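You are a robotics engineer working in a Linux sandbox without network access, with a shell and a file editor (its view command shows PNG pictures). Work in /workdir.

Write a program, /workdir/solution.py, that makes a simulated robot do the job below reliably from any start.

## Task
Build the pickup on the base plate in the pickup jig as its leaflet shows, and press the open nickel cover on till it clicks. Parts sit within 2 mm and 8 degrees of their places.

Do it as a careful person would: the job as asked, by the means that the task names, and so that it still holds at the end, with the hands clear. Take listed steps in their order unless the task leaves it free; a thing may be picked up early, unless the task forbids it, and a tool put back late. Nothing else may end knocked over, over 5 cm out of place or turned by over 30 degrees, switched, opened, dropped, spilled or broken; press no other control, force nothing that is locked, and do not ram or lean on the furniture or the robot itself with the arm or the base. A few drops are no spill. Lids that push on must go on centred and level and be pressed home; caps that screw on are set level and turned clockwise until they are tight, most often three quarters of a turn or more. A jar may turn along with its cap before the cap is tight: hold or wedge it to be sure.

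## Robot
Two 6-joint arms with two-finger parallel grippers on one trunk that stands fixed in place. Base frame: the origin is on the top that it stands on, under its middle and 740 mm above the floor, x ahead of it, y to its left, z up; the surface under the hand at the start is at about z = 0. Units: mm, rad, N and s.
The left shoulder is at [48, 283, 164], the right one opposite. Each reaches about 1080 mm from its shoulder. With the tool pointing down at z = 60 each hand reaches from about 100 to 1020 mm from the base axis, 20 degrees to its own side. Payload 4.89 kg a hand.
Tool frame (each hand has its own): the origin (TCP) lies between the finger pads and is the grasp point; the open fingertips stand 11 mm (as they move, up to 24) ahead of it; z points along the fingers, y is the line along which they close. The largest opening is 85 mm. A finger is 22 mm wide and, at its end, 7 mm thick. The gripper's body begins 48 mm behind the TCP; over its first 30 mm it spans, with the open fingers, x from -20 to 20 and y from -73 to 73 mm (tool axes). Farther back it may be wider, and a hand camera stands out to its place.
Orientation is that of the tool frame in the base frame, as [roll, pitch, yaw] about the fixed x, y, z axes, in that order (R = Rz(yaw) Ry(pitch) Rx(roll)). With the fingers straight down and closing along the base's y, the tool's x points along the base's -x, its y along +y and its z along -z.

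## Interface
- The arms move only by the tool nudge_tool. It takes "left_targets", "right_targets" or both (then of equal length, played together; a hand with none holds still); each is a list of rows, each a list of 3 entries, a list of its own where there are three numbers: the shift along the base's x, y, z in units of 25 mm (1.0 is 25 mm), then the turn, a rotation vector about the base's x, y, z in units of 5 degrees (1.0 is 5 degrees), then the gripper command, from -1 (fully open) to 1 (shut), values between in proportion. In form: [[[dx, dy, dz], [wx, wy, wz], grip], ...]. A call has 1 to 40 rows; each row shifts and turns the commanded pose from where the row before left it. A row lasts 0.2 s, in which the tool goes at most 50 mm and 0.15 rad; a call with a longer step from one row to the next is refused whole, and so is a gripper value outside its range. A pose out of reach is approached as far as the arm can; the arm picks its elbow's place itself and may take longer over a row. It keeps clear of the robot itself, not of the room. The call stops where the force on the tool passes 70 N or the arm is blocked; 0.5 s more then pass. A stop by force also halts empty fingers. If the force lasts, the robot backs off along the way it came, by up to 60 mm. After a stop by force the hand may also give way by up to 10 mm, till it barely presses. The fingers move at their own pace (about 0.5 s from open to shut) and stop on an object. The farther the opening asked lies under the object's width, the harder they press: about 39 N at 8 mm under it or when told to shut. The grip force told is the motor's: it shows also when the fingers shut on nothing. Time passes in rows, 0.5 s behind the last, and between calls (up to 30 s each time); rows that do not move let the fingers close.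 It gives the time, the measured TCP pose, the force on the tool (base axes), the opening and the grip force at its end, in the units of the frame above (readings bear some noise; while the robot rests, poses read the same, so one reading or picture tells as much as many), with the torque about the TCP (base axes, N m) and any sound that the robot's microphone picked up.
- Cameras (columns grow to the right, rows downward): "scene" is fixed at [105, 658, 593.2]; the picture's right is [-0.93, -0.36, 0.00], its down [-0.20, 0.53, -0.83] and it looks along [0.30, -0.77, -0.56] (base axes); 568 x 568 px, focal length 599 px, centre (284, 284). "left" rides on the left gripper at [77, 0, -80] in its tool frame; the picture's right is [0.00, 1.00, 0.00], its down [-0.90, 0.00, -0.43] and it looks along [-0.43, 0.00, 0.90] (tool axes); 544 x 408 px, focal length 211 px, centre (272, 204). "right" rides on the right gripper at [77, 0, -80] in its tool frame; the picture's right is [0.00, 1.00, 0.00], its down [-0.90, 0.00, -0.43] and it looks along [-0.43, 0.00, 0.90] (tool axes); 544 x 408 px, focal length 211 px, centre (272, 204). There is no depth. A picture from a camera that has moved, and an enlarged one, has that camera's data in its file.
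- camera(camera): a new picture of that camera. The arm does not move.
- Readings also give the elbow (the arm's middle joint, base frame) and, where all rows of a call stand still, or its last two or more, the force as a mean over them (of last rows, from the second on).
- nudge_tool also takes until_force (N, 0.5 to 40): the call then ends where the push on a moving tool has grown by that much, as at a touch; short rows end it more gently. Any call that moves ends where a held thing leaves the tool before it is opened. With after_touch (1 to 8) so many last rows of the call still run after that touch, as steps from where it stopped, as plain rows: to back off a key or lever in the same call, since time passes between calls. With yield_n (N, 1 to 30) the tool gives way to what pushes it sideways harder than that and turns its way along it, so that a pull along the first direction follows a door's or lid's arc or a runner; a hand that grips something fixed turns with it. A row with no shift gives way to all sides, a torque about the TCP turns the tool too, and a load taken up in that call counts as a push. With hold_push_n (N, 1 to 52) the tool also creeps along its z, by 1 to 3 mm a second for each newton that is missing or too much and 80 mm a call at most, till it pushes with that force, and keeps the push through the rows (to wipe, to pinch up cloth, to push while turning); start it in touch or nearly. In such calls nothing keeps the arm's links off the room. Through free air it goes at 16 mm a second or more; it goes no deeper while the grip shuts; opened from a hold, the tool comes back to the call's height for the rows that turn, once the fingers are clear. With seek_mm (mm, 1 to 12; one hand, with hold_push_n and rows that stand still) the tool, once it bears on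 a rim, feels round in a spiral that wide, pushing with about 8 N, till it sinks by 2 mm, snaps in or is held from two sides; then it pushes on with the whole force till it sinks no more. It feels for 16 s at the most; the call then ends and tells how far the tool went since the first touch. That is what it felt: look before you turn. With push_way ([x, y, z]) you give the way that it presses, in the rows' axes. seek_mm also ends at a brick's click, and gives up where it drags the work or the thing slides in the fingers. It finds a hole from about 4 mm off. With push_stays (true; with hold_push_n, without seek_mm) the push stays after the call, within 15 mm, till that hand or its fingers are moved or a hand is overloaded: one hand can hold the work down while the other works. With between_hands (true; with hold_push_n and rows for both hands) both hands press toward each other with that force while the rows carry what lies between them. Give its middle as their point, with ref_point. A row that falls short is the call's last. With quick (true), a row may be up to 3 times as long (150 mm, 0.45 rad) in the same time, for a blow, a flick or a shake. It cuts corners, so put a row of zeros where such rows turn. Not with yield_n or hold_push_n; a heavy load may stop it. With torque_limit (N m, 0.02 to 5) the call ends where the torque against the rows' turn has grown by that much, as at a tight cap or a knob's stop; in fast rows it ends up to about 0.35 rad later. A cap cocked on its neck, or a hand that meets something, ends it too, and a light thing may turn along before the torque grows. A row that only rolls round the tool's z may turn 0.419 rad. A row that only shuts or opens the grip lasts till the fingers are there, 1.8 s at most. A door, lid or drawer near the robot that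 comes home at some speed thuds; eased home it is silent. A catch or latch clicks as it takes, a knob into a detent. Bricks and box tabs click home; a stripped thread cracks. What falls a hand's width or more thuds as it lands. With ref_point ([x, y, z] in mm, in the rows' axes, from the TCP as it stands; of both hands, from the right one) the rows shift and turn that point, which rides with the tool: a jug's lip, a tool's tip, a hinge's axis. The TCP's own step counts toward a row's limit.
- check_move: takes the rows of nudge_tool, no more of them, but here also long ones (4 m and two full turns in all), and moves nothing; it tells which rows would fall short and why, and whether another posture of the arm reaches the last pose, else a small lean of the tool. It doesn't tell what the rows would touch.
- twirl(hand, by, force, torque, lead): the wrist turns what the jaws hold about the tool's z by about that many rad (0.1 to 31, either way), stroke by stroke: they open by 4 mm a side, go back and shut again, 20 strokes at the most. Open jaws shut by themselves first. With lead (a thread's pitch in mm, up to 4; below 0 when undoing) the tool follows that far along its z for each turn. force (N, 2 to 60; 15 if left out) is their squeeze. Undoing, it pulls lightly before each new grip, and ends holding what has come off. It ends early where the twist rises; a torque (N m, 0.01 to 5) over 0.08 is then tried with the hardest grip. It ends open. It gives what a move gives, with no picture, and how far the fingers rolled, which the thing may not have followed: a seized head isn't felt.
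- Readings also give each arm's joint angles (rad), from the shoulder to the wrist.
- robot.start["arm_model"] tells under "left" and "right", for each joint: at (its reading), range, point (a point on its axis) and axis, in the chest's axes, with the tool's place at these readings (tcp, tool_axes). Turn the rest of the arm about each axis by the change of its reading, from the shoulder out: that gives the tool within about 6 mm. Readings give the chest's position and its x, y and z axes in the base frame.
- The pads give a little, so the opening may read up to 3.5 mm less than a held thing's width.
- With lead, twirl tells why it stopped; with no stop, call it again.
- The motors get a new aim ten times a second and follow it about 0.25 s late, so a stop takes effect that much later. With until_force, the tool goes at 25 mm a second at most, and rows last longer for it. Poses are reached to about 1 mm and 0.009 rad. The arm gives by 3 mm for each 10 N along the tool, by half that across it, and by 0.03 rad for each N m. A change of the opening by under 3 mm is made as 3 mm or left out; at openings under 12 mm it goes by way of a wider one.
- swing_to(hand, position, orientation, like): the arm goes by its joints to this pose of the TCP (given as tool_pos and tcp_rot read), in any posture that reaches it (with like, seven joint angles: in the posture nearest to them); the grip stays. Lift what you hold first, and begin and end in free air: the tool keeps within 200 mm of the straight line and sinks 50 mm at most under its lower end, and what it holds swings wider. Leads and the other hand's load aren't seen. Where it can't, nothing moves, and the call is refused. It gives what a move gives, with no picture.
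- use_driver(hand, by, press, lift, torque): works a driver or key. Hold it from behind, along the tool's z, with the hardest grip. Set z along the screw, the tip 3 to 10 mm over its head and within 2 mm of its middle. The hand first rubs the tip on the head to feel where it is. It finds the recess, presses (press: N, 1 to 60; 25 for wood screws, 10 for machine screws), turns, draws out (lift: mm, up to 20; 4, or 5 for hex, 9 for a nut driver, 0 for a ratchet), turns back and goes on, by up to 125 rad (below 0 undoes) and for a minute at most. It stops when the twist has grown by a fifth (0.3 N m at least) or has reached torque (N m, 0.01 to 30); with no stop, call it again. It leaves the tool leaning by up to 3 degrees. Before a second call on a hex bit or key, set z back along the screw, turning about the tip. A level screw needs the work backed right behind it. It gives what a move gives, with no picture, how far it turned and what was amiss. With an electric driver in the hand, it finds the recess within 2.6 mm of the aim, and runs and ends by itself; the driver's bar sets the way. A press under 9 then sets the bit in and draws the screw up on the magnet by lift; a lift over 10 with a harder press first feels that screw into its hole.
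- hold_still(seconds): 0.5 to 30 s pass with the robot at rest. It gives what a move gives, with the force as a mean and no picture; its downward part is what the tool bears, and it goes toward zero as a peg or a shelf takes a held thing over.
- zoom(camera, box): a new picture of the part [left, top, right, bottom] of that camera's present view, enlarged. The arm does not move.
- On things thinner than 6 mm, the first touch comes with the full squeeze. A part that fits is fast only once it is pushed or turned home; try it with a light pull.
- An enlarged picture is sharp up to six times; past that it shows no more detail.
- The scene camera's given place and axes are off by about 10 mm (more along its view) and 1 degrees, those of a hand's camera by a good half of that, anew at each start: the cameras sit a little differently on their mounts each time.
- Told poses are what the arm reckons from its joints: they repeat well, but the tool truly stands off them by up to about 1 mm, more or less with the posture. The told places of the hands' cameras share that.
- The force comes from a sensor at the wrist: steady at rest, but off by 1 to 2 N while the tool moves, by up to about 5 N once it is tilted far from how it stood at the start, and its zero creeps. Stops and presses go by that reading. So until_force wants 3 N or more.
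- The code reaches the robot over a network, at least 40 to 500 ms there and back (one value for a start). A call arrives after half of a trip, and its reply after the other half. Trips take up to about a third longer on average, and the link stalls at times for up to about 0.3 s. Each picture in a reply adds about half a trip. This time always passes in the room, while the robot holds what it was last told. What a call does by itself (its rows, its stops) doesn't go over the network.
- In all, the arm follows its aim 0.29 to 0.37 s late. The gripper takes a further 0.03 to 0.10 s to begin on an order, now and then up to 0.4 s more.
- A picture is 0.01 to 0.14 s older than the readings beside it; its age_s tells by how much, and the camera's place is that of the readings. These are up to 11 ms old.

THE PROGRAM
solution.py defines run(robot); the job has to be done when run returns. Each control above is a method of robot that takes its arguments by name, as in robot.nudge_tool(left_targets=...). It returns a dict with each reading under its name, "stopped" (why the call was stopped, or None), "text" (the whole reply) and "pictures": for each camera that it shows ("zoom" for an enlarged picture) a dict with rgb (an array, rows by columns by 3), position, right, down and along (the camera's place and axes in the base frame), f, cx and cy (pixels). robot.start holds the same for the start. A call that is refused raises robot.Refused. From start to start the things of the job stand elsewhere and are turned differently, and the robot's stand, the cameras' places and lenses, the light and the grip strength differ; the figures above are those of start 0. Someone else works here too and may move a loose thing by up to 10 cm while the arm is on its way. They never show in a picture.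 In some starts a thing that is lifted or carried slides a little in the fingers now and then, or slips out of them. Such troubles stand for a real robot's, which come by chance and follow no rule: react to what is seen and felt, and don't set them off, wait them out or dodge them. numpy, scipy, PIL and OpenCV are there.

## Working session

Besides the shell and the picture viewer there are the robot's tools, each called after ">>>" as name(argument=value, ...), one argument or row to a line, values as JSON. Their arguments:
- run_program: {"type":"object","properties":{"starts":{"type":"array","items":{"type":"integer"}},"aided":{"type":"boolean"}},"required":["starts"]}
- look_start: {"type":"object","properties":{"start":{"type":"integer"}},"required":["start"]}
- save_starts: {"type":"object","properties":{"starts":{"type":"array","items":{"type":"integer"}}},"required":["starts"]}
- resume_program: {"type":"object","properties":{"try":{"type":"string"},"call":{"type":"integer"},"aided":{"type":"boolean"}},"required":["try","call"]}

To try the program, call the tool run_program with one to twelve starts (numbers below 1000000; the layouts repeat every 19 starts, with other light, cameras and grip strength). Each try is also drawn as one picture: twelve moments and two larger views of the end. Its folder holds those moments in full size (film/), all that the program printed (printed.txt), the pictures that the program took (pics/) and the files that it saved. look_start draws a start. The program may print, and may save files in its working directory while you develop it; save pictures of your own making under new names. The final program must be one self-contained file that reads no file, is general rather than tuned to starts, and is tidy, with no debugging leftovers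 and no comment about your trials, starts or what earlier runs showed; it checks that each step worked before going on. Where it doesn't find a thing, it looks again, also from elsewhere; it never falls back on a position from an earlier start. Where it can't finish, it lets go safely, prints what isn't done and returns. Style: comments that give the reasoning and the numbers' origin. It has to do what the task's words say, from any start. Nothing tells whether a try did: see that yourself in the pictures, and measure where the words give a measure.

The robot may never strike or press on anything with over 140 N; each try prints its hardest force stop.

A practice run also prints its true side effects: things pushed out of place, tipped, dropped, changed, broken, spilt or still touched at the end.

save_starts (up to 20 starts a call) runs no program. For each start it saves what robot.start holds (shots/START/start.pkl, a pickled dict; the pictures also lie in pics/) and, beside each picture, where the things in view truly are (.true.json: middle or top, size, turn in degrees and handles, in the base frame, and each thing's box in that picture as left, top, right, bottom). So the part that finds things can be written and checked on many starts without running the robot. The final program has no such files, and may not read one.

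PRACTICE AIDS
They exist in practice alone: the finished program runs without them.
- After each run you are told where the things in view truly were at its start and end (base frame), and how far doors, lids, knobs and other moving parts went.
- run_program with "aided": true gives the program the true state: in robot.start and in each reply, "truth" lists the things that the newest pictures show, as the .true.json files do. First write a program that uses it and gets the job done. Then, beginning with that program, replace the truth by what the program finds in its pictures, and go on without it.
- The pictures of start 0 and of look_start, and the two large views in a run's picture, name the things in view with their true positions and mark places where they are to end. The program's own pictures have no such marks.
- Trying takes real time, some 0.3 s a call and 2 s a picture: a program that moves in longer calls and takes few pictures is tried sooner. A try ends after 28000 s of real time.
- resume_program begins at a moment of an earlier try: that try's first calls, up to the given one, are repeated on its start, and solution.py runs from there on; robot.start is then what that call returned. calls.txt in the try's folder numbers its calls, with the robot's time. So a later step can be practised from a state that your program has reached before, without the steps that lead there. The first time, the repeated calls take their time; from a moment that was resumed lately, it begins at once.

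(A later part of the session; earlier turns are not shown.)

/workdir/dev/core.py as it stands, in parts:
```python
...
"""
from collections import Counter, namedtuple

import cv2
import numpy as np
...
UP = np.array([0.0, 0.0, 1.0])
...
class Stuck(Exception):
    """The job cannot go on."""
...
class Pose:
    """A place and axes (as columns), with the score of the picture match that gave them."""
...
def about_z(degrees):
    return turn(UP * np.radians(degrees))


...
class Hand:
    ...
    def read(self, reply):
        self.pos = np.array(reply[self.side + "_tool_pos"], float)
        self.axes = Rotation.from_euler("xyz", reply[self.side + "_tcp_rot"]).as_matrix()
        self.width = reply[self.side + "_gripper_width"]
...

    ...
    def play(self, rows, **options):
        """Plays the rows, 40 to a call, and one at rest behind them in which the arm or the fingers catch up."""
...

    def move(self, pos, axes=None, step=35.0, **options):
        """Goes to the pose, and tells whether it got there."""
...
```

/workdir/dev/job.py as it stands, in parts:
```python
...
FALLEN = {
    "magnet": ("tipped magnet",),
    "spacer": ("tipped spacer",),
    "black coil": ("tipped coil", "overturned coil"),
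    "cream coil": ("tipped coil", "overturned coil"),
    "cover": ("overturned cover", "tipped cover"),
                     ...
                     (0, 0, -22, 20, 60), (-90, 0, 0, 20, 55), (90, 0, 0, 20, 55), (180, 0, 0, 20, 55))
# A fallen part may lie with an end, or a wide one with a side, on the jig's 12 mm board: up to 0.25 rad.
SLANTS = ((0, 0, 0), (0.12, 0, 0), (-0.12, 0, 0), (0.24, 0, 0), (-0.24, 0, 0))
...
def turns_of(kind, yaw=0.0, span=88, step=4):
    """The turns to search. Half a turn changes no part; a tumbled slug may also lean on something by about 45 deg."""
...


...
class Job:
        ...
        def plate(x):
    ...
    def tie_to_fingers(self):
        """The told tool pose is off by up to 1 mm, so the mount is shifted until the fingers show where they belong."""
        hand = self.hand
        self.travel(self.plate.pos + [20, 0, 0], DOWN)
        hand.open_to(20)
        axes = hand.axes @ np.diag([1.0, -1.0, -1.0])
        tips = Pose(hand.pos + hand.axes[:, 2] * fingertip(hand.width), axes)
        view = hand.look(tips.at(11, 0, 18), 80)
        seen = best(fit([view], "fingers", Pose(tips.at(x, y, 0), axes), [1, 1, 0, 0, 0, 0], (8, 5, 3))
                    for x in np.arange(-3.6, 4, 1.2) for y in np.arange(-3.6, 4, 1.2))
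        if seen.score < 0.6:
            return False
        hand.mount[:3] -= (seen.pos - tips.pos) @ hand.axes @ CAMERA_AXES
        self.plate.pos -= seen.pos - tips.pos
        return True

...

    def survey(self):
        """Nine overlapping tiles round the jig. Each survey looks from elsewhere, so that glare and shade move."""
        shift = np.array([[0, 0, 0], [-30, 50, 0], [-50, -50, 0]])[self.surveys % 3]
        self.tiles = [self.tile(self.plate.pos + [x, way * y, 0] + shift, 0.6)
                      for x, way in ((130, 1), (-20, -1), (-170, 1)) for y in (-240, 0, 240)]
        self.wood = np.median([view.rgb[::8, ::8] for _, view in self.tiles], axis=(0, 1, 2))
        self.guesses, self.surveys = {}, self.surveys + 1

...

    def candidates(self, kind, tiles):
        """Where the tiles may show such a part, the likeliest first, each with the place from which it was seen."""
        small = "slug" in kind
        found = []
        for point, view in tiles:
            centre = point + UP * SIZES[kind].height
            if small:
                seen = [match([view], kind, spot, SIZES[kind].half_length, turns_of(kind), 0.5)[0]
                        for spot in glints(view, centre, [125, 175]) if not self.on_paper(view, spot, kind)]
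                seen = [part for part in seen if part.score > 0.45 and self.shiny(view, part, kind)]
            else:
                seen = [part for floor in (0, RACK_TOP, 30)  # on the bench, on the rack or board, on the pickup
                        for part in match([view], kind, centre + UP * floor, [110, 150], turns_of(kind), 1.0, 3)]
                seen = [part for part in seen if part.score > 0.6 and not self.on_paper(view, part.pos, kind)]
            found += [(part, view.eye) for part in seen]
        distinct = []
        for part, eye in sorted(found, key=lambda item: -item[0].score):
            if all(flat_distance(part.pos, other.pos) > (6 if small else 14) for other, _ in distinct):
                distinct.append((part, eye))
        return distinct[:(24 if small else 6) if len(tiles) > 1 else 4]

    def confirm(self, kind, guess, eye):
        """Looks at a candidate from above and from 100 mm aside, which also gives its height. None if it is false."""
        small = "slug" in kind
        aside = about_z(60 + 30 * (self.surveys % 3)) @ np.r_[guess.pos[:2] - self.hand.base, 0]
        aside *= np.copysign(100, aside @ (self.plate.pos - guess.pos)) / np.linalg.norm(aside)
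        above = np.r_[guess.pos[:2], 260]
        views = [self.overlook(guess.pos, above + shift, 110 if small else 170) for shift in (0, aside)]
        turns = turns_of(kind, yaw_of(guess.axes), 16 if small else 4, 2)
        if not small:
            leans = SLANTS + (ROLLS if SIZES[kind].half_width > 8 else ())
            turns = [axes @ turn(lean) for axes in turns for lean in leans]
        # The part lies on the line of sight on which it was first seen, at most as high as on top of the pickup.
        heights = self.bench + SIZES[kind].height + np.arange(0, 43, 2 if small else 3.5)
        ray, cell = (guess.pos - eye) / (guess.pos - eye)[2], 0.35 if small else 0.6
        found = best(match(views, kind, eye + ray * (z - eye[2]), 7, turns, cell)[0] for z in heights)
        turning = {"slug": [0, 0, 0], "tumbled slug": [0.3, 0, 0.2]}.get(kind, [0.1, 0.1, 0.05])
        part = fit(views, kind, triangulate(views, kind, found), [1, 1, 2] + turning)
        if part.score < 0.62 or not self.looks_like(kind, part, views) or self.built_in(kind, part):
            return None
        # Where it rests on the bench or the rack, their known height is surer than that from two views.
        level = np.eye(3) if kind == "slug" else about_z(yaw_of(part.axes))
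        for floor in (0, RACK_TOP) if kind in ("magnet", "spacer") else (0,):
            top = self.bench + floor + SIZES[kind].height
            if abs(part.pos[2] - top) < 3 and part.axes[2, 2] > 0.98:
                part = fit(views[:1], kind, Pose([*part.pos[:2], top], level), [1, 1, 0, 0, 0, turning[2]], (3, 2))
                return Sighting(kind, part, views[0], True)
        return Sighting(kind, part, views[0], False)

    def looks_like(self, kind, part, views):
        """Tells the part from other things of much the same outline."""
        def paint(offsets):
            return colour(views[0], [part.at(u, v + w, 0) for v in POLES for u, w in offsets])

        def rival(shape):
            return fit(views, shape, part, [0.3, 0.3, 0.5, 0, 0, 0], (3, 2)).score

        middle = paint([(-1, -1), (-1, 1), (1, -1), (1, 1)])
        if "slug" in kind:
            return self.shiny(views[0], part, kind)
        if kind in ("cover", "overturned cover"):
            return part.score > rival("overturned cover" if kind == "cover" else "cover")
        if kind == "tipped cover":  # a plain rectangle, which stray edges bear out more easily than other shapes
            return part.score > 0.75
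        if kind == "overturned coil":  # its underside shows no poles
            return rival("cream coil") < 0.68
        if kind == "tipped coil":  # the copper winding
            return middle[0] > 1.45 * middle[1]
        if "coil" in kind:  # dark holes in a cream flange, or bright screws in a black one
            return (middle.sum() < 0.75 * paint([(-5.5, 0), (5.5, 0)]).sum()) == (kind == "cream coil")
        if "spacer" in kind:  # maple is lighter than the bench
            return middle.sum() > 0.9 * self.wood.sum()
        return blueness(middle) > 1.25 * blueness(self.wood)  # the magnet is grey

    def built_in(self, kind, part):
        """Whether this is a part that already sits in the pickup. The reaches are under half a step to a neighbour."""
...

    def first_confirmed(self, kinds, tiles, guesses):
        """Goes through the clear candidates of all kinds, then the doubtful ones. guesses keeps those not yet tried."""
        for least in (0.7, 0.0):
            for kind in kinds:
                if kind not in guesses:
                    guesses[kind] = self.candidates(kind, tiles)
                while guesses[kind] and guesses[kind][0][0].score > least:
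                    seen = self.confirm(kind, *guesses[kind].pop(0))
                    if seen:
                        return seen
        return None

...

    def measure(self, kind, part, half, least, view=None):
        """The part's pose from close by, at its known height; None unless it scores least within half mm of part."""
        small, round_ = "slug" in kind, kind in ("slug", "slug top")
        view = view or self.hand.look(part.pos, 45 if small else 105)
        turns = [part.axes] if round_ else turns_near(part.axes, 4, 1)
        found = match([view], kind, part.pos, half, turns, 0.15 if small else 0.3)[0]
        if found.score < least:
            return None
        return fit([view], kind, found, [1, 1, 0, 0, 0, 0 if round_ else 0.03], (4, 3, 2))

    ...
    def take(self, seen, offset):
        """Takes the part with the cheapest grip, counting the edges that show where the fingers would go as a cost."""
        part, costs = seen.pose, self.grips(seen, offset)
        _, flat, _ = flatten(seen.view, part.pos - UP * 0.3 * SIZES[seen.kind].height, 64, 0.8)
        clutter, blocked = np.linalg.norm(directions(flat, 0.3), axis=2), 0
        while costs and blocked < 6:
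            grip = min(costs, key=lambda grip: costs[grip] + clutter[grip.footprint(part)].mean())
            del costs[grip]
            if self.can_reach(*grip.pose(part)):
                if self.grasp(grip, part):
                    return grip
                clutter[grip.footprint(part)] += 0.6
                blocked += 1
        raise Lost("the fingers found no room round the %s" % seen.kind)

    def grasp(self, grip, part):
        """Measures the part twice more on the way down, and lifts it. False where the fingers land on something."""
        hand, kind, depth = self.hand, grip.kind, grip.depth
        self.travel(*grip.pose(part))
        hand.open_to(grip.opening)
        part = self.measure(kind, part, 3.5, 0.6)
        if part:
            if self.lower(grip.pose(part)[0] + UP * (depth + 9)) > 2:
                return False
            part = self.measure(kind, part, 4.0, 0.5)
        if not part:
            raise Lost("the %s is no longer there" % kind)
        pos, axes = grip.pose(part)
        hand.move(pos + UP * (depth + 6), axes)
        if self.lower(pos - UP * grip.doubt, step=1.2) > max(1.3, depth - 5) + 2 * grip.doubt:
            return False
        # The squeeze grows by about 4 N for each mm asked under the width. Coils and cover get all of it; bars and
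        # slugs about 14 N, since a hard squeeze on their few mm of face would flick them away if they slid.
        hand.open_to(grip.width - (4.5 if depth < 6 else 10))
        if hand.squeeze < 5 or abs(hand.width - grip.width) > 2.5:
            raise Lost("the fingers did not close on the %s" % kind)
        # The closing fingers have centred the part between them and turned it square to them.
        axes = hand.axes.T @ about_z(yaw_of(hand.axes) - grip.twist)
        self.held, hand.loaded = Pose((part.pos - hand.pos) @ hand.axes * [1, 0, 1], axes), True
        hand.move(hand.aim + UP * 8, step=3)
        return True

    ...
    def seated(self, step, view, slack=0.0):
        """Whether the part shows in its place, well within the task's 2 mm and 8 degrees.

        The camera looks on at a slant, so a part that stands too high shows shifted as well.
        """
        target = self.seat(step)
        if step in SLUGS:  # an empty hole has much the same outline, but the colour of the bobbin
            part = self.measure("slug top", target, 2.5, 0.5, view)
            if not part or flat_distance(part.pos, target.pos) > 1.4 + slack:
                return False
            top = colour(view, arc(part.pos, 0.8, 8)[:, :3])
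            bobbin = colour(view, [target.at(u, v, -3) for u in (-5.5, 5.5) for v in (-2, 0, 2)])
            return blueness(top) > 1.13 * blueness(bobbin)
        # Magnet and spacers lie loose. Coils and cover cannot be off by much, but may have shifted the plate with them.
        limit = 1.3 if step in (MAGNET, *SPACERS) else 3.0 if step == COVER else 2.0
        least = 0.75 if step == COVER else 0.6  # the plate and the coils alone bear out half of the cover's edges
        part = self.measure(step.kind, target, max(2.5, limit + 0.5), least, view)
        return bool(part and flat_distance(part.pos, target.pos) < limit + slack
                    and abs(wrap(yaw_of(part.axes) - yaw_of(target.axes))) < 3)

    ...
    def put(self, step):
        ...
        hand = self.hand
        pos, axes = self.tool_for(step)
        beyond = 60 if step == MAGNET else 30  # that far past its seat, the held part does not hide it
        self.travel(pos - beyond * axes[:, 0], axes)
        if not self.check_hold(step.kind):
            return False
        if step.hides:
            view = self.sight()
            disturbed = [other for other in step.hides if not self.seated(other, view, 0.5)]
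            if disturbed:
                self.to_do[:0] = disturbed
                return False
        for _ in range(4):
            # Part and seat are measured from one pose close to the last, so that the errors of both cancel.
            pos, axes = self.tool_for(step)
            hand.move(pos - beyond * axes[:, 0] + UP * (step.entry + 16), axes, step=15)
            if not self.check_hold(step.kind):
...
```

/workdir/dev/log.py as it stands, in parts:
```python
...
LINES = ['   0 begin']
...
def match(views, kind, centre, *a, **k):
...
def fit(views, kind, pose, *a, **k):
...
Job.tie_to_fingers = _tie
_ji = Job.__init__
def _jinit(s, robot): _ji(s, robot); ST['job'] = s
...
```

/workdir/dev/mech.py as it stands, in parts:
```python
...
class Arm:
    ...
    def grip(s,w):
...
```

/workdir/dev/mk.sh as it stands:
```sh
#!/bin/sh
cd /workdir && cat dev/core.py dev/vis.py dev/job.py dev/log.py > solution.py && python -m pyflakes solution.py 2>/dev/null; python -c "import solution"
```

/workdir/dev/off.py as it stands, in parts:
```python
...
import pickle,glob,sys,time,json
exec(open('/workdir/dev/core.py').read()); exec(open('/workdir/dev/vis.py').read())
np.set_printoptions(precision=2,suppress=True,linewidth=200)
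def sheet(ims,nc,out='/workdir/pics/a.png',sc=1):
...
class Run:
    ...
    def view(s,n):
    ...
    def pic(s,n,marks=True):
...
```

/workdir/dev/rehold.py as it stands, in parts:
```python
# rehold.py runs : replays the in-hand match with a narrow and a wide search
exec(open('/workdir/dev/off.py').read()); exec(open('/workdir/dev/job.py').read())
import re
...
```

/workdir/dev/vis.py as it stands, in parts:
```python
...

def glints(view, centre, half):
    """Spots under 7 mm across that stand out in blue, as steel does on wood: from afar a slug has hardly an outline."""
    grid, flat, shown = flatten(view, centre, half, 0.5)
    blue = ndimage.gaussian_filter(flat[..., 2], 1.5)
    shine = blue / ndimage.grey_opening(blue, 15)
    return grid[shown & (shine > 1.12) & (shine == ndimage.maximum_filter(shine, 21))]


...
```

```bash
cd /workdir; cat > dev/t_ov2.py <<'E'
exec(open('/workdir/dev/off.py').read())
R=Run('028_start1')
for l in R.log:
    if 'confirm' in l and 'coil' in l: print(l[:200])
print(sorted(R.meta)[-12:])
F=[e for e in R.ev if e[0]=='fit' and e[2]=='overturned coil' and len(e[1])==2]
for f in F:
    vs=[R.view(n) for n in f[1]]; p=Pose(f[3],f[4]); o=[]
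    for k in ('cream coil','black coil','overturned coil'):
        o.append('%s m%.2f m1 %.2f f%.2f'%(k[:5],match(vs,k,p.pos,1,[p.axes],0.3)[0].score,match(vs[:1],k,p.pos,1,[p.axes],0.3)[0].score,fit(vs,k,p,[.3,.3,.5,0,0,0],(3,2)).score))
    print(f[1],o)
    sheet([v.rgb for v in vs],2)
E
python dev/t_ov2.py
```

```text
  25 confirm [tipped coil P(431.00 368.00 17.67 y76.0 t0.0 s0.65) [426.96 372.58 352.68]] -> [tipped coil P(431.38 368.32 17.67 y78.2 t0.0 s0.83) V23] m0.77 P(431.38 368.32 18.29 y78.2 t1.0 s0.76)
  69 confirm [tipped coil P(436.00 436.40 17.67 y84.0 t0.0 s0.77) [430.75 435.94 351.81]] -> [tipped coil P(435.90 436.20 17.67 y83.9 t0.0 s0.84) V67] m0.81 P(436.03 436.18 17.70 y83.8 t0.8 s0.80)
  93 confirm [black coil P(435.50 445.50 10.97 y84.0 t0.0 s0.90) [430.16 436.36 352.19]] -> [black coil P(436.59 445.01 10.97 y83.6 t0.0 s0.98) V91] m0.93 P(436.59 445.01 10.95 y83.6 t0.5 s0.98)
 117 confirm [tipped coil P(438.20 448.40 17.67 y84.0 t0.0 s0.80) [430.71 436.07 352.25]] -> [tipped coil P(438.14 448.27 17.67 y84.1 t0.0 s0.88) V115] m0.81 P(438.23 448.30 17.89 y84.0 t0.3 s0.81)
 141 confirm [tipped coil P(355.50 494.50 31.67 y-8.0 t0.0 s0.65) [431.14 435.57 352.07]] -> None m0.48 P(354.43 500.75 20.50 y-7.8 t2.5 s0.21)
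 145 confirm [tipped coil P(376.50 466.50 47.67 y4.0 t0.0 s0.62) [431.14 435.57 352.07]] -> None m0.58 P(370.17 468.51 30.15 y1.9 t1.6 s0.28)
 149 confirm [tipped coil P(374.50 517.50 47.67 y-0.0 t0.0 s0.60) [431.14 435.57 352.07]] -> None m0.48 P(369.69 530.33 17.33 y0.3 t1.2 s0.24)
 153 confirm [black coil P(296.57 741.37 10.97 y-20.0 t0.0 s0.90) [309.06 666.43 348.29]] -> None m0.95 P(297.23 740.89 12.63 y-18.2 t0.6 s0.79)
 157 confirm [tipped coil P(398.57 752.37 47.67 y-80.0 t0.0 s0.74) [400.94 666.97 349.42]] -> None m0.55 P(397.27 759.52 20.15 y-78.7 t2.1 s0.37)
 161 confirm [tipped coil P(349.57 502.37 17.67 y-0.0 t0.0 s0.71) [320.11 524.45 350.54]] -> None m0.66 P(346.46 501.57 34.53 y0.4 t4.0 s0.52)
 165 confirm [tipped coil P(333.57 497.37 31.67 y-0.0 t0.0 s0.66) [320.11 524.45 350.54]] -> None m0.49 P(333.33 502.45 53.15 y-1.7 t2.1 s0.41)
 169 confirm [tipped coil P(372.57 525.37 47.67 y-0.0 t0.0 s0.63) [401.25 520.82 351.99]] -> None m0.48 P(369.88 529.76 18.10 y0.3 t1.3 s0.24)
 173 confirm [tipped coil P(434.57 367.37 17.67 y80.0 t0.0 s0.62) [399.85 374.37 353.64]] -> None m0.06 P(430.59 363.97 56.16 y84.0 t0.0 s0.00)
 177 confirm [tipped coil P(370.57 468.37 17.67 y4.0 t0.0 s0.60) [401.25 520.82 351.99]] -> None m0.60 P(370.17 467.65 18.30 y1.8 t1.3 s0.29)
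 181 confirm [overturned coil P(296.57 741.37 10.97 y-20.0 t0.0 s0.90) [309.06 666.43 348.29]] -> None m0.97 P(297.01 741.04 11.26 y-18.2 t0.2 s0.85)
 185 confirm [cream coil P(296.57 741.37 10.97 y-20.0 t0.0 s0.91) [309.06 666.43 348.29]] -> [cream coil P(297.03 741.05 10.97 y-18.2 t0.0 s0.99) V183] m0.96 P(297.08 741.01 11.32 y-18.2 t0.3 s0.98)
 229 confirm [cream coil P(445.80 497.30 10.97 y-88.0 t0.0 s0.93) [439.36 489.53 351.40]] -> [cream coil P(446.56 496.92 10.97 y-89.1 t0.0 s1.00) V227] m0.94 P(446.56 497.04 11.58 y-89.0 t0.7 s1.00)
 253 confirm [tipped coil P(450.30 509.60 17.67 y-88.0 t0.0 s0.78) [437.68 490.12 351.93]] -> [tipped coil P(445.47 508.66 17.67 y-87.8 t0.0 s0.88) V251] m0.80 P(445.43 508.70 18.00 y-87.8 t0.5 s0.86)
 277 confirm [tipped coil P(357.90 499.10 17.67 y-0.0 t0.0 s0.68) [437.29 490.12 351.53]] -> None m0.46 P(366.91 500.95 36.79 y0.5 t1.8 s0.26)
 281 confirm [tipped coil P(375.90 522.10 47.67 y-0.0 t0.0 s0.61) [437.29 490.12 351.53]] -> None m0.47 P(369.96 530.32 17.03 y0.6 t1.6 s0.29)
 285 confirm [cream coil P(295.57 741.37 10.97 y-20.0 t0.0 s0.90) [296.06 605.32 349.77]] -> None m0.06 P(298.76 731.60 49.28 y-20.1 t1.1 s0.01)
 289 confirm [tipped coil P(397.57 746.37 47.67 y-80.0 t0.0 s0.76) [388.18 606.31 349.82]] -> None m0.53 P(398.70 759.91 18.29 y-78.7 t3.8 s0.41)
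 293 confirm [tipped coil P(345.57 503.37 17.67 y-0.0 t0.0 s0.72) [388.32 459.48 353.18]] -> None m0.68 P(345.99 503.74 20.55 y0.9 t2.2 s0.50)
 297 confirm [tipped coil P(322.57 495.37 17.67 y4.0 t0.0 s0.70) [336.60 467.87 351.93]] -> None m0.60 P(323.51 492.41 37.26 y0.5 t3.0 s0.47)
 301 confirm [tipped coil P(349.57 487.37 47.67 y-0.0 t0.0 s0.68) [388.32 459.48 353.18]] -> None m0.65 P(347.18 489.25 24.49 y-0.6 t4.1 s0.39)
[414, 418, 420, 434, 436, 438, 440, 442, 444, 446, 450, 452]
[179, 181] ['cream m0.98 m1 0.99 f1.00', 'black m0.98 m1 0.99 f0.84', 'overt m0.98 m1 0.99 f1.00']
```

```bash
cd /workdir; for r in 026 027 028; do ls runs | grep ^$r; grep -n "confirm.*coil\|turn_over" runs/${r}_start1/log.txt | grep -v -- "-> None" | cut -c1-200; done
```

```text
026_start1
027_start1
028_start1
4:  25 confirm [tipped coil P(431.00 368.00 17.67 y76.0 t0.0 s0.65) [426.96 372.58 352.68]] -> [tipped coil P(431.38 368.32 17.67 y78.2 t0.0 s0.83) V23] m0.77 P(431.38 368.32 18.29 y78.2 t1.0 s0.76)
6:  25 > turn_over [tipped coil P(431.38 368.32 17.67 y78.2 t0.0 s0.83) V23] t=350
27:  69 confirm [tipped coil P(436.00 436.40 17.67 y84.0 t0.0 s0.77) [430.75 435.94 351.81]] -> [tipped coil P(435.90 436.20 17.67 y83.9 t0.0 s0.84) V67] m0.81 P(436.03 436.18 17.70 y83.8 t0.8 s0.80)
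29:  69 > turn_over [tipped coil P(435.90 436.20 17.67 y83.9 t0.0 s0.84) V67] t=415
44:  93 confirm [black coil P(435.50 445.50 10.97 y84.0 t0.0 s0.90) [430.16 436.36 352.19]] -> [black coil P(436.59 445.01 10.97 y83.6 t0.0 s0.98) V91] m0.93 P(436.59 445.01 10.95 y83.6 t0.5 s0.98)
46:  93 > turn_over [black coil P(436.59 445.01 10.97 y83.6 t0.0 s0.98) V91] t=463
62: 117 confirm [tipped coil P(438.20 448.40 17.67 y84.0 t0.0 s0.80) [430.71 436.07 352.25]] -> [tipped coil P(438.14 448.27 17.67 y84.1 t0.0 s0.88) V115] m0.81 P(438.23 448.30 17.89 y84.0 t0.3 s0.81)
64: 117 > turn_over [tipped coil P(438.14 448.27 17.67 y84.1 t0.0 s0.88) V115] t=511
97: 185 confirm [cream coil P(296.57 741.37 10.97 y-20.0 t0.0 s0.91) [309.06 666.43 348.29]] -> [cream coil P(297.03 741.05 10.97 y-18.2 t0.0 s0.99) V183] m0.96 P(297.08 741.01 11.32 y-18.2 t0.3 s0.98
99: 185 > turn_over [cream coil P(297.03 741.05 10.97 y-18.2 t0.0 s0.99) V183] t=652
119: 229 confirm [cream coil P(445.80 497.30 10.97 y-88.0 t0.0 s0.93) [439.36 489.53 351.40]] -> [cream coil P(446.56 496.92 10.97 y-89.1 t0.0 s1.00) V227] m0.94 P(446.56 497.04 11.58 y-89.0 t0.7 s1.0
121: 229 > turn_over [cream coil P(446.56 496.92 10.97 y-89.1 t0.0 s1.00) V227] t=719
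137: 253 confirm [tipped coil P(450.30 509.60 17.67 y-88.0 t0.0 s0.78) [437.68 490.12 351.93]] -> [tipped coil P(445.47 508.66 17.67 y-87.8 t0.0 s0.88) V251] m0.80 P(445.43 508.70 18.00 y-87.8 t0.5 s0
139: 253 > turn_over [tipped coil P(445.47 508.66 17.67 y-87.8 t0.0 s0.88) V251] t=767
168: 305 > turn_over [cover P(401.35 745.23 17.07 y-78.5 t0.0 s0.99) V303] t=879
190: 349 > turn_over [cover P(335.49 217.84 17.07 y47.0 t0.0 s0.89) V347] t=944
211: 381 > turn_over [tipped cover P(340.54 222.40 41.27 y47.3 t0.0 s0.89) V379] t=998
231: 414 > turn_over [overturned cover P(333.44 214.65 17.07 y46.5 t0.0 s0.77) V412] t=1056
252: 446 > turn_over [tipped cover P(339.79 221.89 41.27 y47.2 t0.0 s0.83) V444] t=1109
```

```bash
cd /workdir; sed -n 76,84p runs/028_start1/log.txt | cut -c1-200; sed -n 148,156p runs/028_start1/log.txt | cut -c1-200; python - <<'E'
exec(open('/workdir/dev/off.py').read())
R=Run('028_start1')
print(sorted(R.meta))
sheet([R.pic(n,False) for n in (137,273)],2)
E
```

```text
 132   > release [8.00] t=545
 133    open_to [75.60] -> None at [435.40 438.60 19.50] F [0.50 -1.40 -0.20] w 75.6 q 0.1 
 137 candidates [black coil [[[435.50 438.50 -0.03] V137]]] -> []
 137 candidates [tipped coil [[[435.50 438.50 -0.03] V137]]] -> [[P(355.50 494.50 31.67 y-8.0 t0.0 s0.65) [431.14 435.57 352.07]] [P(376.50 466.50 47.67 y4.0 t0.0 s0.62) [431.14 435.57 352.07]] [P(374
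 141 confirm [tipped coil P(355.50 494.50 31.67 y-8.0 t0.0 s0.65) [431.14 435.57 352.07]] -> None m0.48 P(354.43 500.75 20.50 y-7.8 t2.5 s0.21)
 145 confirm [tipped coil P(376.50 466.50 47.67 y4.0 t0.0 s0.62) [431.14 435.57 352.07]] -> None m0.58 P(370.17 468.51 30.15 y1.9 t1.6 s0.28)
 149 confirm [tipped coil P(374.50 517.50 47.67 y-0.0 t0.0 s0.60) [431.14 435.57 352.07]] -> None m0.48 P(369.69 530.33 17.33 y0.3 t1.2 s0.24)
 149 candidates [overturned coil [[[435.50 438.50 -0.03] V137]]] -> []
 149 candidates [black coil [[[435.57 308.37 -0.03] V27] [[435.57 548.37 -0.03] V29] [[435.57 788.37 -0.03] V31] [[285.57 788.37 -0.03] V33] [[285.57 548.37 -0.03] V35] [[285.57 308.37 -0.03] V37] [[1
 263  > set_down [[445.57 498.37 -0.03] R(y91.2 t21.0)] t=786
 267   lower [[445.57 498.37 39.29]] -> -0.79 at [445.10 498.00 38.50] F [1.20 -1.50 0.40] w 67.6 q 28.7 
 268   lower [[445.57 498.37 17.29] 3.00 0.80] -> 2.11 at [444.80 498.20 19.40] F [1.30 -0.90 0.70] w 67.6 q 29.1 STOP
 268   > release [8.00] t=801
 269    open_to [75.60] -> None at [444.80 498.20 19.40] F [1.00 -1.30 0.30] w 75.6 q 0.1 
 273 candidates [cream coil [[[444.90 498.10 -0.03] V273]]] -> []
 273 candidates [tipped coil [[[444.90 498.10 -0.03] V273]]] -> [[P(357.90 499.10 17.67 y-0.0 t0.0 s0.68) [437.29 490.12 351.53]] [P(375.90 522.10 47.67 y-0.0 t0.0 s0.61) [437.29 490.12 351.53]]]
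 277 confirm [tipped coil P(357.90 499.10 17.67 y-0.0 t0.0 s0.68) [437.29 490.12 351.53]] -> None m0.46 P(366.91 500.95 36.79 y0.5 t1.8 s0.26)
 281 confirm [tipped coil P(375.90 522.10 47.67 y-0.0 t0.0 s0.61) [437.29 490.12 351.53]] -> None m0.47 P(369.96 530.32 17.03 y0.6 t1.6 s0.29)
[3, 5, 7, 9, 11, 13, 15, 17, 19, 21, 23, 25, 27, 29, 31, 33, 35, 37, 39, 41, 43, 49, 51, 65, 67, 69, 73, 75, 89, 91, 93, 97, 99, 113, 115, 117, 121, 123, 137, 139, 141, 143, 145, 147, 149, 151, 153, 155, 157, 159, 161, 163, 165, 167, 169, 171, 173, 175, 177, 179, 181, 183, 185, 187, 189, 191, 193, 195, 197, 199, 201, 203, 209, 211, 225, 227, 229, 233, 235, 249, 251, 253, 257, 259, 273, 275, 277, 279, 281, 283, 285, 287, 289, 291, 293, 295, 297, 299, 301, 303, 305, 307, 309, 311, 313, 315, 317, 319, 321, 323, 329, 331, 345, 347, 349, 353, 355, 369, 371, 373, 375, 377, 379, 381, 385, 387, 402, 404, 406, 408, 410, 412, 414, 418, 420, 434, 436, 438, 440, 442, 444, 446, 450, 452]
```

View /workdir/pics/a.png

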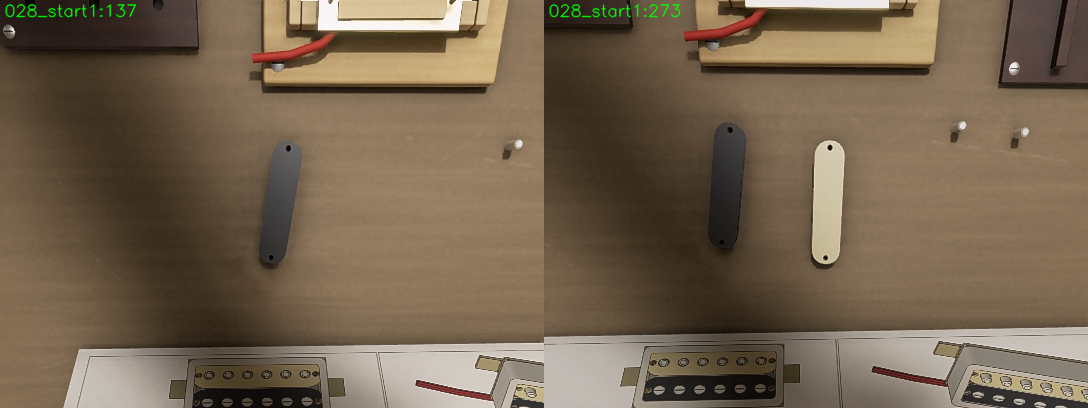

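```bash
cd /workdir; python - <<'E'
exec(open('/workdir/dev/off.py').read())
R=Run('028_start1')
for n,c in ((137,[438,440,11]),(273,[440,445,11]),(273,[445,500,11])):
    v=R.view(n)
    p=match([v],'overturned coil',c,20,[about_z(a) for a in range(60,120,2)],0.6)[0]
    p=fit([v],'overturned coil',p,[1,1,0,0,0,.05])
    print(n,p.pos,p.score,[ '%s %.2f'%(k,match([v],k,p.pos,1,[p.axes],c)[0].score) for k in ('cream coil','black coil','overturned coil') for c in (0.3,0.6)])
E
```

```text
137 [435.88 443.87  11.  ] 0.9447333812713623 ['cream coil 0.40', 'cream coil 0.45', 'black coil 0.40', 'black coil 0.45', 'overturned coil 0.80', 'overturned coil 0.89']
273 [436.52 443.95  11.  ] 0.7507736682891846 ['cream coil 0.38', 'cream coil 0.44', 'black coil 0.38', 'black coil 0.44', 'overturned coil 0.78', 'overturned coil 0.85']
273 [445.07 505.95  11.  ] 1.0 ['cream coil 0.49', 'cream coil 0.49', 'black coil 0.49', 'black coil 0.49', 'overturned coil 0.98', 'overturned coil 0.99']
```

```bash
cd /workdir; python - <<'E'
p='dev/job.py'; s=open(p).read()
def rep(a,b):
    global s
    assert s.count(a)==1,(s.count(a),a); s=s.replace(a,b)
rep('''# A fallen part may lie with an end,''','''# Each new survey of the bench looks from elsewhere, so that glare and shade move; the last two also reach further out.
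SURVEY_SHIFTS = ((0, 0, 0), (-30, 50, 0), (-50, -50, 0), (-80, 120, 0), (-80, -120, 0))
# A fallen part may lie with an end,''')
rep('''    def survey(self):
        """Nine overlapping tiles round the jig. Each survey looks from elsewhere, so that glare and shade move."""
        shift = np.array([[0, 0, 0], [-30, 50, 0], [-50, -50, 0]])[self.surveys % 3]
''','''    def survey(self, shift=SURVEY_SHIFTS[0]):
        """Nine overlapping tiles round the jig."""
''')
rep('''    def candidates(self, kind, tiles):
        """Where the tiles may show such a part, the likeliest first, each with the place from which it was seen."""
        small = "slug" in kind
''','''    def candidates(self, kind, tiles, reach):
        """Where the tiles may show such a part, the likeliest first, each with the place from which it was seen."""
        small = "slug" in kind
        half = np.minimum([125, 175] if small else [110, 150], reach)  # a tile shows 260 x 345 mm
''')
rep("glints(view, centre, [125, 175])","glints(view, centre, half)")
rep("centre + UP * floor, [110, 150], turns_of(kind)","centre + UP * floor, half, turns_of(kind)")
rep('''        if part.score < 0.62 or not self.looks_like(kind, part, views) or self.built_in(kind, part):
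''','''        clear = part.score > 0.62 or found.score > 0.9  # a soft lens lowers the fit's score, but hardly the match's
        if not clear or not self.looks_like(kind, part, views) or self.built_in(kind, part):
''')
rep('''        if kind == "overturned coil":  # its underside shows no poles
            return rival("cream coil") < 0.68
''','''        if kind == "overturned coil":  # its underside shows no poles, which are half of an upright coil's edges
            return match(views, "cream coil", part.pos, 1, [part.axes], 0.3)[0].score < 0.68
''')
rep('''        def rival(shape):
            return fit(views, shape, part, [0.3, 0.3, 0.5, 0, 0, 0], (3, 2)).score

''','')
rep('''            return part.score > rival("overturned cover" if kind == "cover" else "cover")
''','''            other = "overturned cover" if kind == "cover" else "cover"
            return part.score > fit(views, other, part, [0.3, 0.3, 0.5, 0, 0, 0], (3, 2)).score
''')
a=s.index("    def first_confirmed("); b=s.index("    def measure(")
s=s[:a]+'''    def searches(self):
        """Where to look, in turn, as tiles, how far round their middles, and their candidates not yet tried by kind."""
        if self.last_seen is not None:  # close by first, so that a part just set down is the one that is carried on with
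            tile = self.tile(self.last_seen, 0.9)
            yield [tile], 40, {}
            yield [tile], np.inf, {}
        yield self.tiles, np.inf, self.guesses
        for shift in SURVEY_SHIFTS:
            self.survey(shift)
            yield self.tiles, np.inf, self.guesses

    def find(self, kind):
        """A part of that kind, upright or fallen. Each search tries its clear candidates before the doubtful ones."""
        for tiles, reach, guesses in self.searches():
            for least, lie in product((0.7, 0.0), (kind, *FALLEN[kind])):
                if lie not in guesses:
                    guesses[lie] = self.candidates(lie, tiles, reach)
                while guesses[lie] and guesses[lie][0][0].score > least:
                    seen = self.confirm(lie, *guesses[lie].pop(0))
                    if seen:
                        return seen
        raise Stuck("no %s was found" % kind)

'''+s[b:]
rep("while costs and blocked < 6:","while costs and blocked < 12:")
rep('''        if hand.squeeze < 5 or abs(hand.width - grip.width) > 2.5:
''','''        if hand.squeeze < 5:  # the gripper may be up to 0.5 s late
            hand.play([])
        if hand.squeeze < 5 or abs(hand.width - grip.width) > 2.5:
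''')
rep("limit = 1.3 if step in","limit = 1.5 if step in")
rep("self.seated(other, view, 0.5)","self.seated(other, view, 0.3)")
rep("if seen.score < 0.6:\n            return False\n        hand.mount","if seen.score < 0.4:\n            return False\n        hand.mount")
open(p,'w').write(s)
p='dev/core.py'; s=open(p).read()
rep("from collections import Counter, namedtuple\n","from collections import Counter, namedtuple\nfrom itertools import product\n")
open(p,'w').write(s)
E
awk 'length>120{print FILENAME": "FNR}' dev/core.py dev/vis.py dev/job.py; grep -h "^ *[0-9]* *calibrate\|tie_to" runs/03[6-9]*/log.txt | sed 's/^ *[0-9]* *//' | cut -c1-90 | grep -c . ; grep -h "END" runs/03[6-9]*/log.txt | sed 's/.* s\([01]\.[0-9]*\))$/\1/' | sort | head -5; grep -h "calibrate" runs/03[6-9]*/log.txt | grep -c False
```

```text
dev/job.py: 366
76
0.00
0.00
0.00
0.00
0.00
0
```

```bash
cd /workdir; sed -n 364,368p dev/job.py; python - <<'E'
p='dev/job.py'; s=open(p).read()
s=s.replace('"""Where to look, in turn, as tiles, how far round their middles, and their candidates not yet tried by kind."""','"""Where to look, in turn: tiles, how far round their middles, and by kind their candidates not yet tried."""')
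open(p,'w').write(s)
p='dev/log.py'; s=open(p).read()
s=s.replace("_ji = Job.__init__","""_cal = Job.calibrate
def _calib(s):
    r = _cal(s); LINES[-1] += ' s%.2f' % s.plate.score; return r
Job.calibrate = _calib
_ji = Job.__init__""")
open(p,'w').write(s)
E
awk 'length>120{print FILENAME": "FNR}' dev/core.py dev/vis.py dev/job.py; sh dev/mk.sh
```

```text
    def searches(self):
        """Where to look, in turn, as tiles, how far round their middles, and their candidates not yet tried by kind."""
        if self.last_seen is not None:  # close by first, so that a part just set down is the one that is carried on with
            tile = self.tile(self.last_seen, 0.9)
            yield [tile], 40, {}
dev/job.py: 366
```

```bash
cd /workdir; python - <<'E'
p='dev/job.py'; s=open(p).read()
s=s.replace('# close by first, so that a part just set down is the one that is carried on with','# close by first, so that the work goes on with a part just set down')
open(p,'w').write(s)
E
awk 'length>120{print FILENAME": "FNR}' dev/core.py dev/vis.py dev/job.py; sh dev/mk.sh
```

```text
(no output)
```

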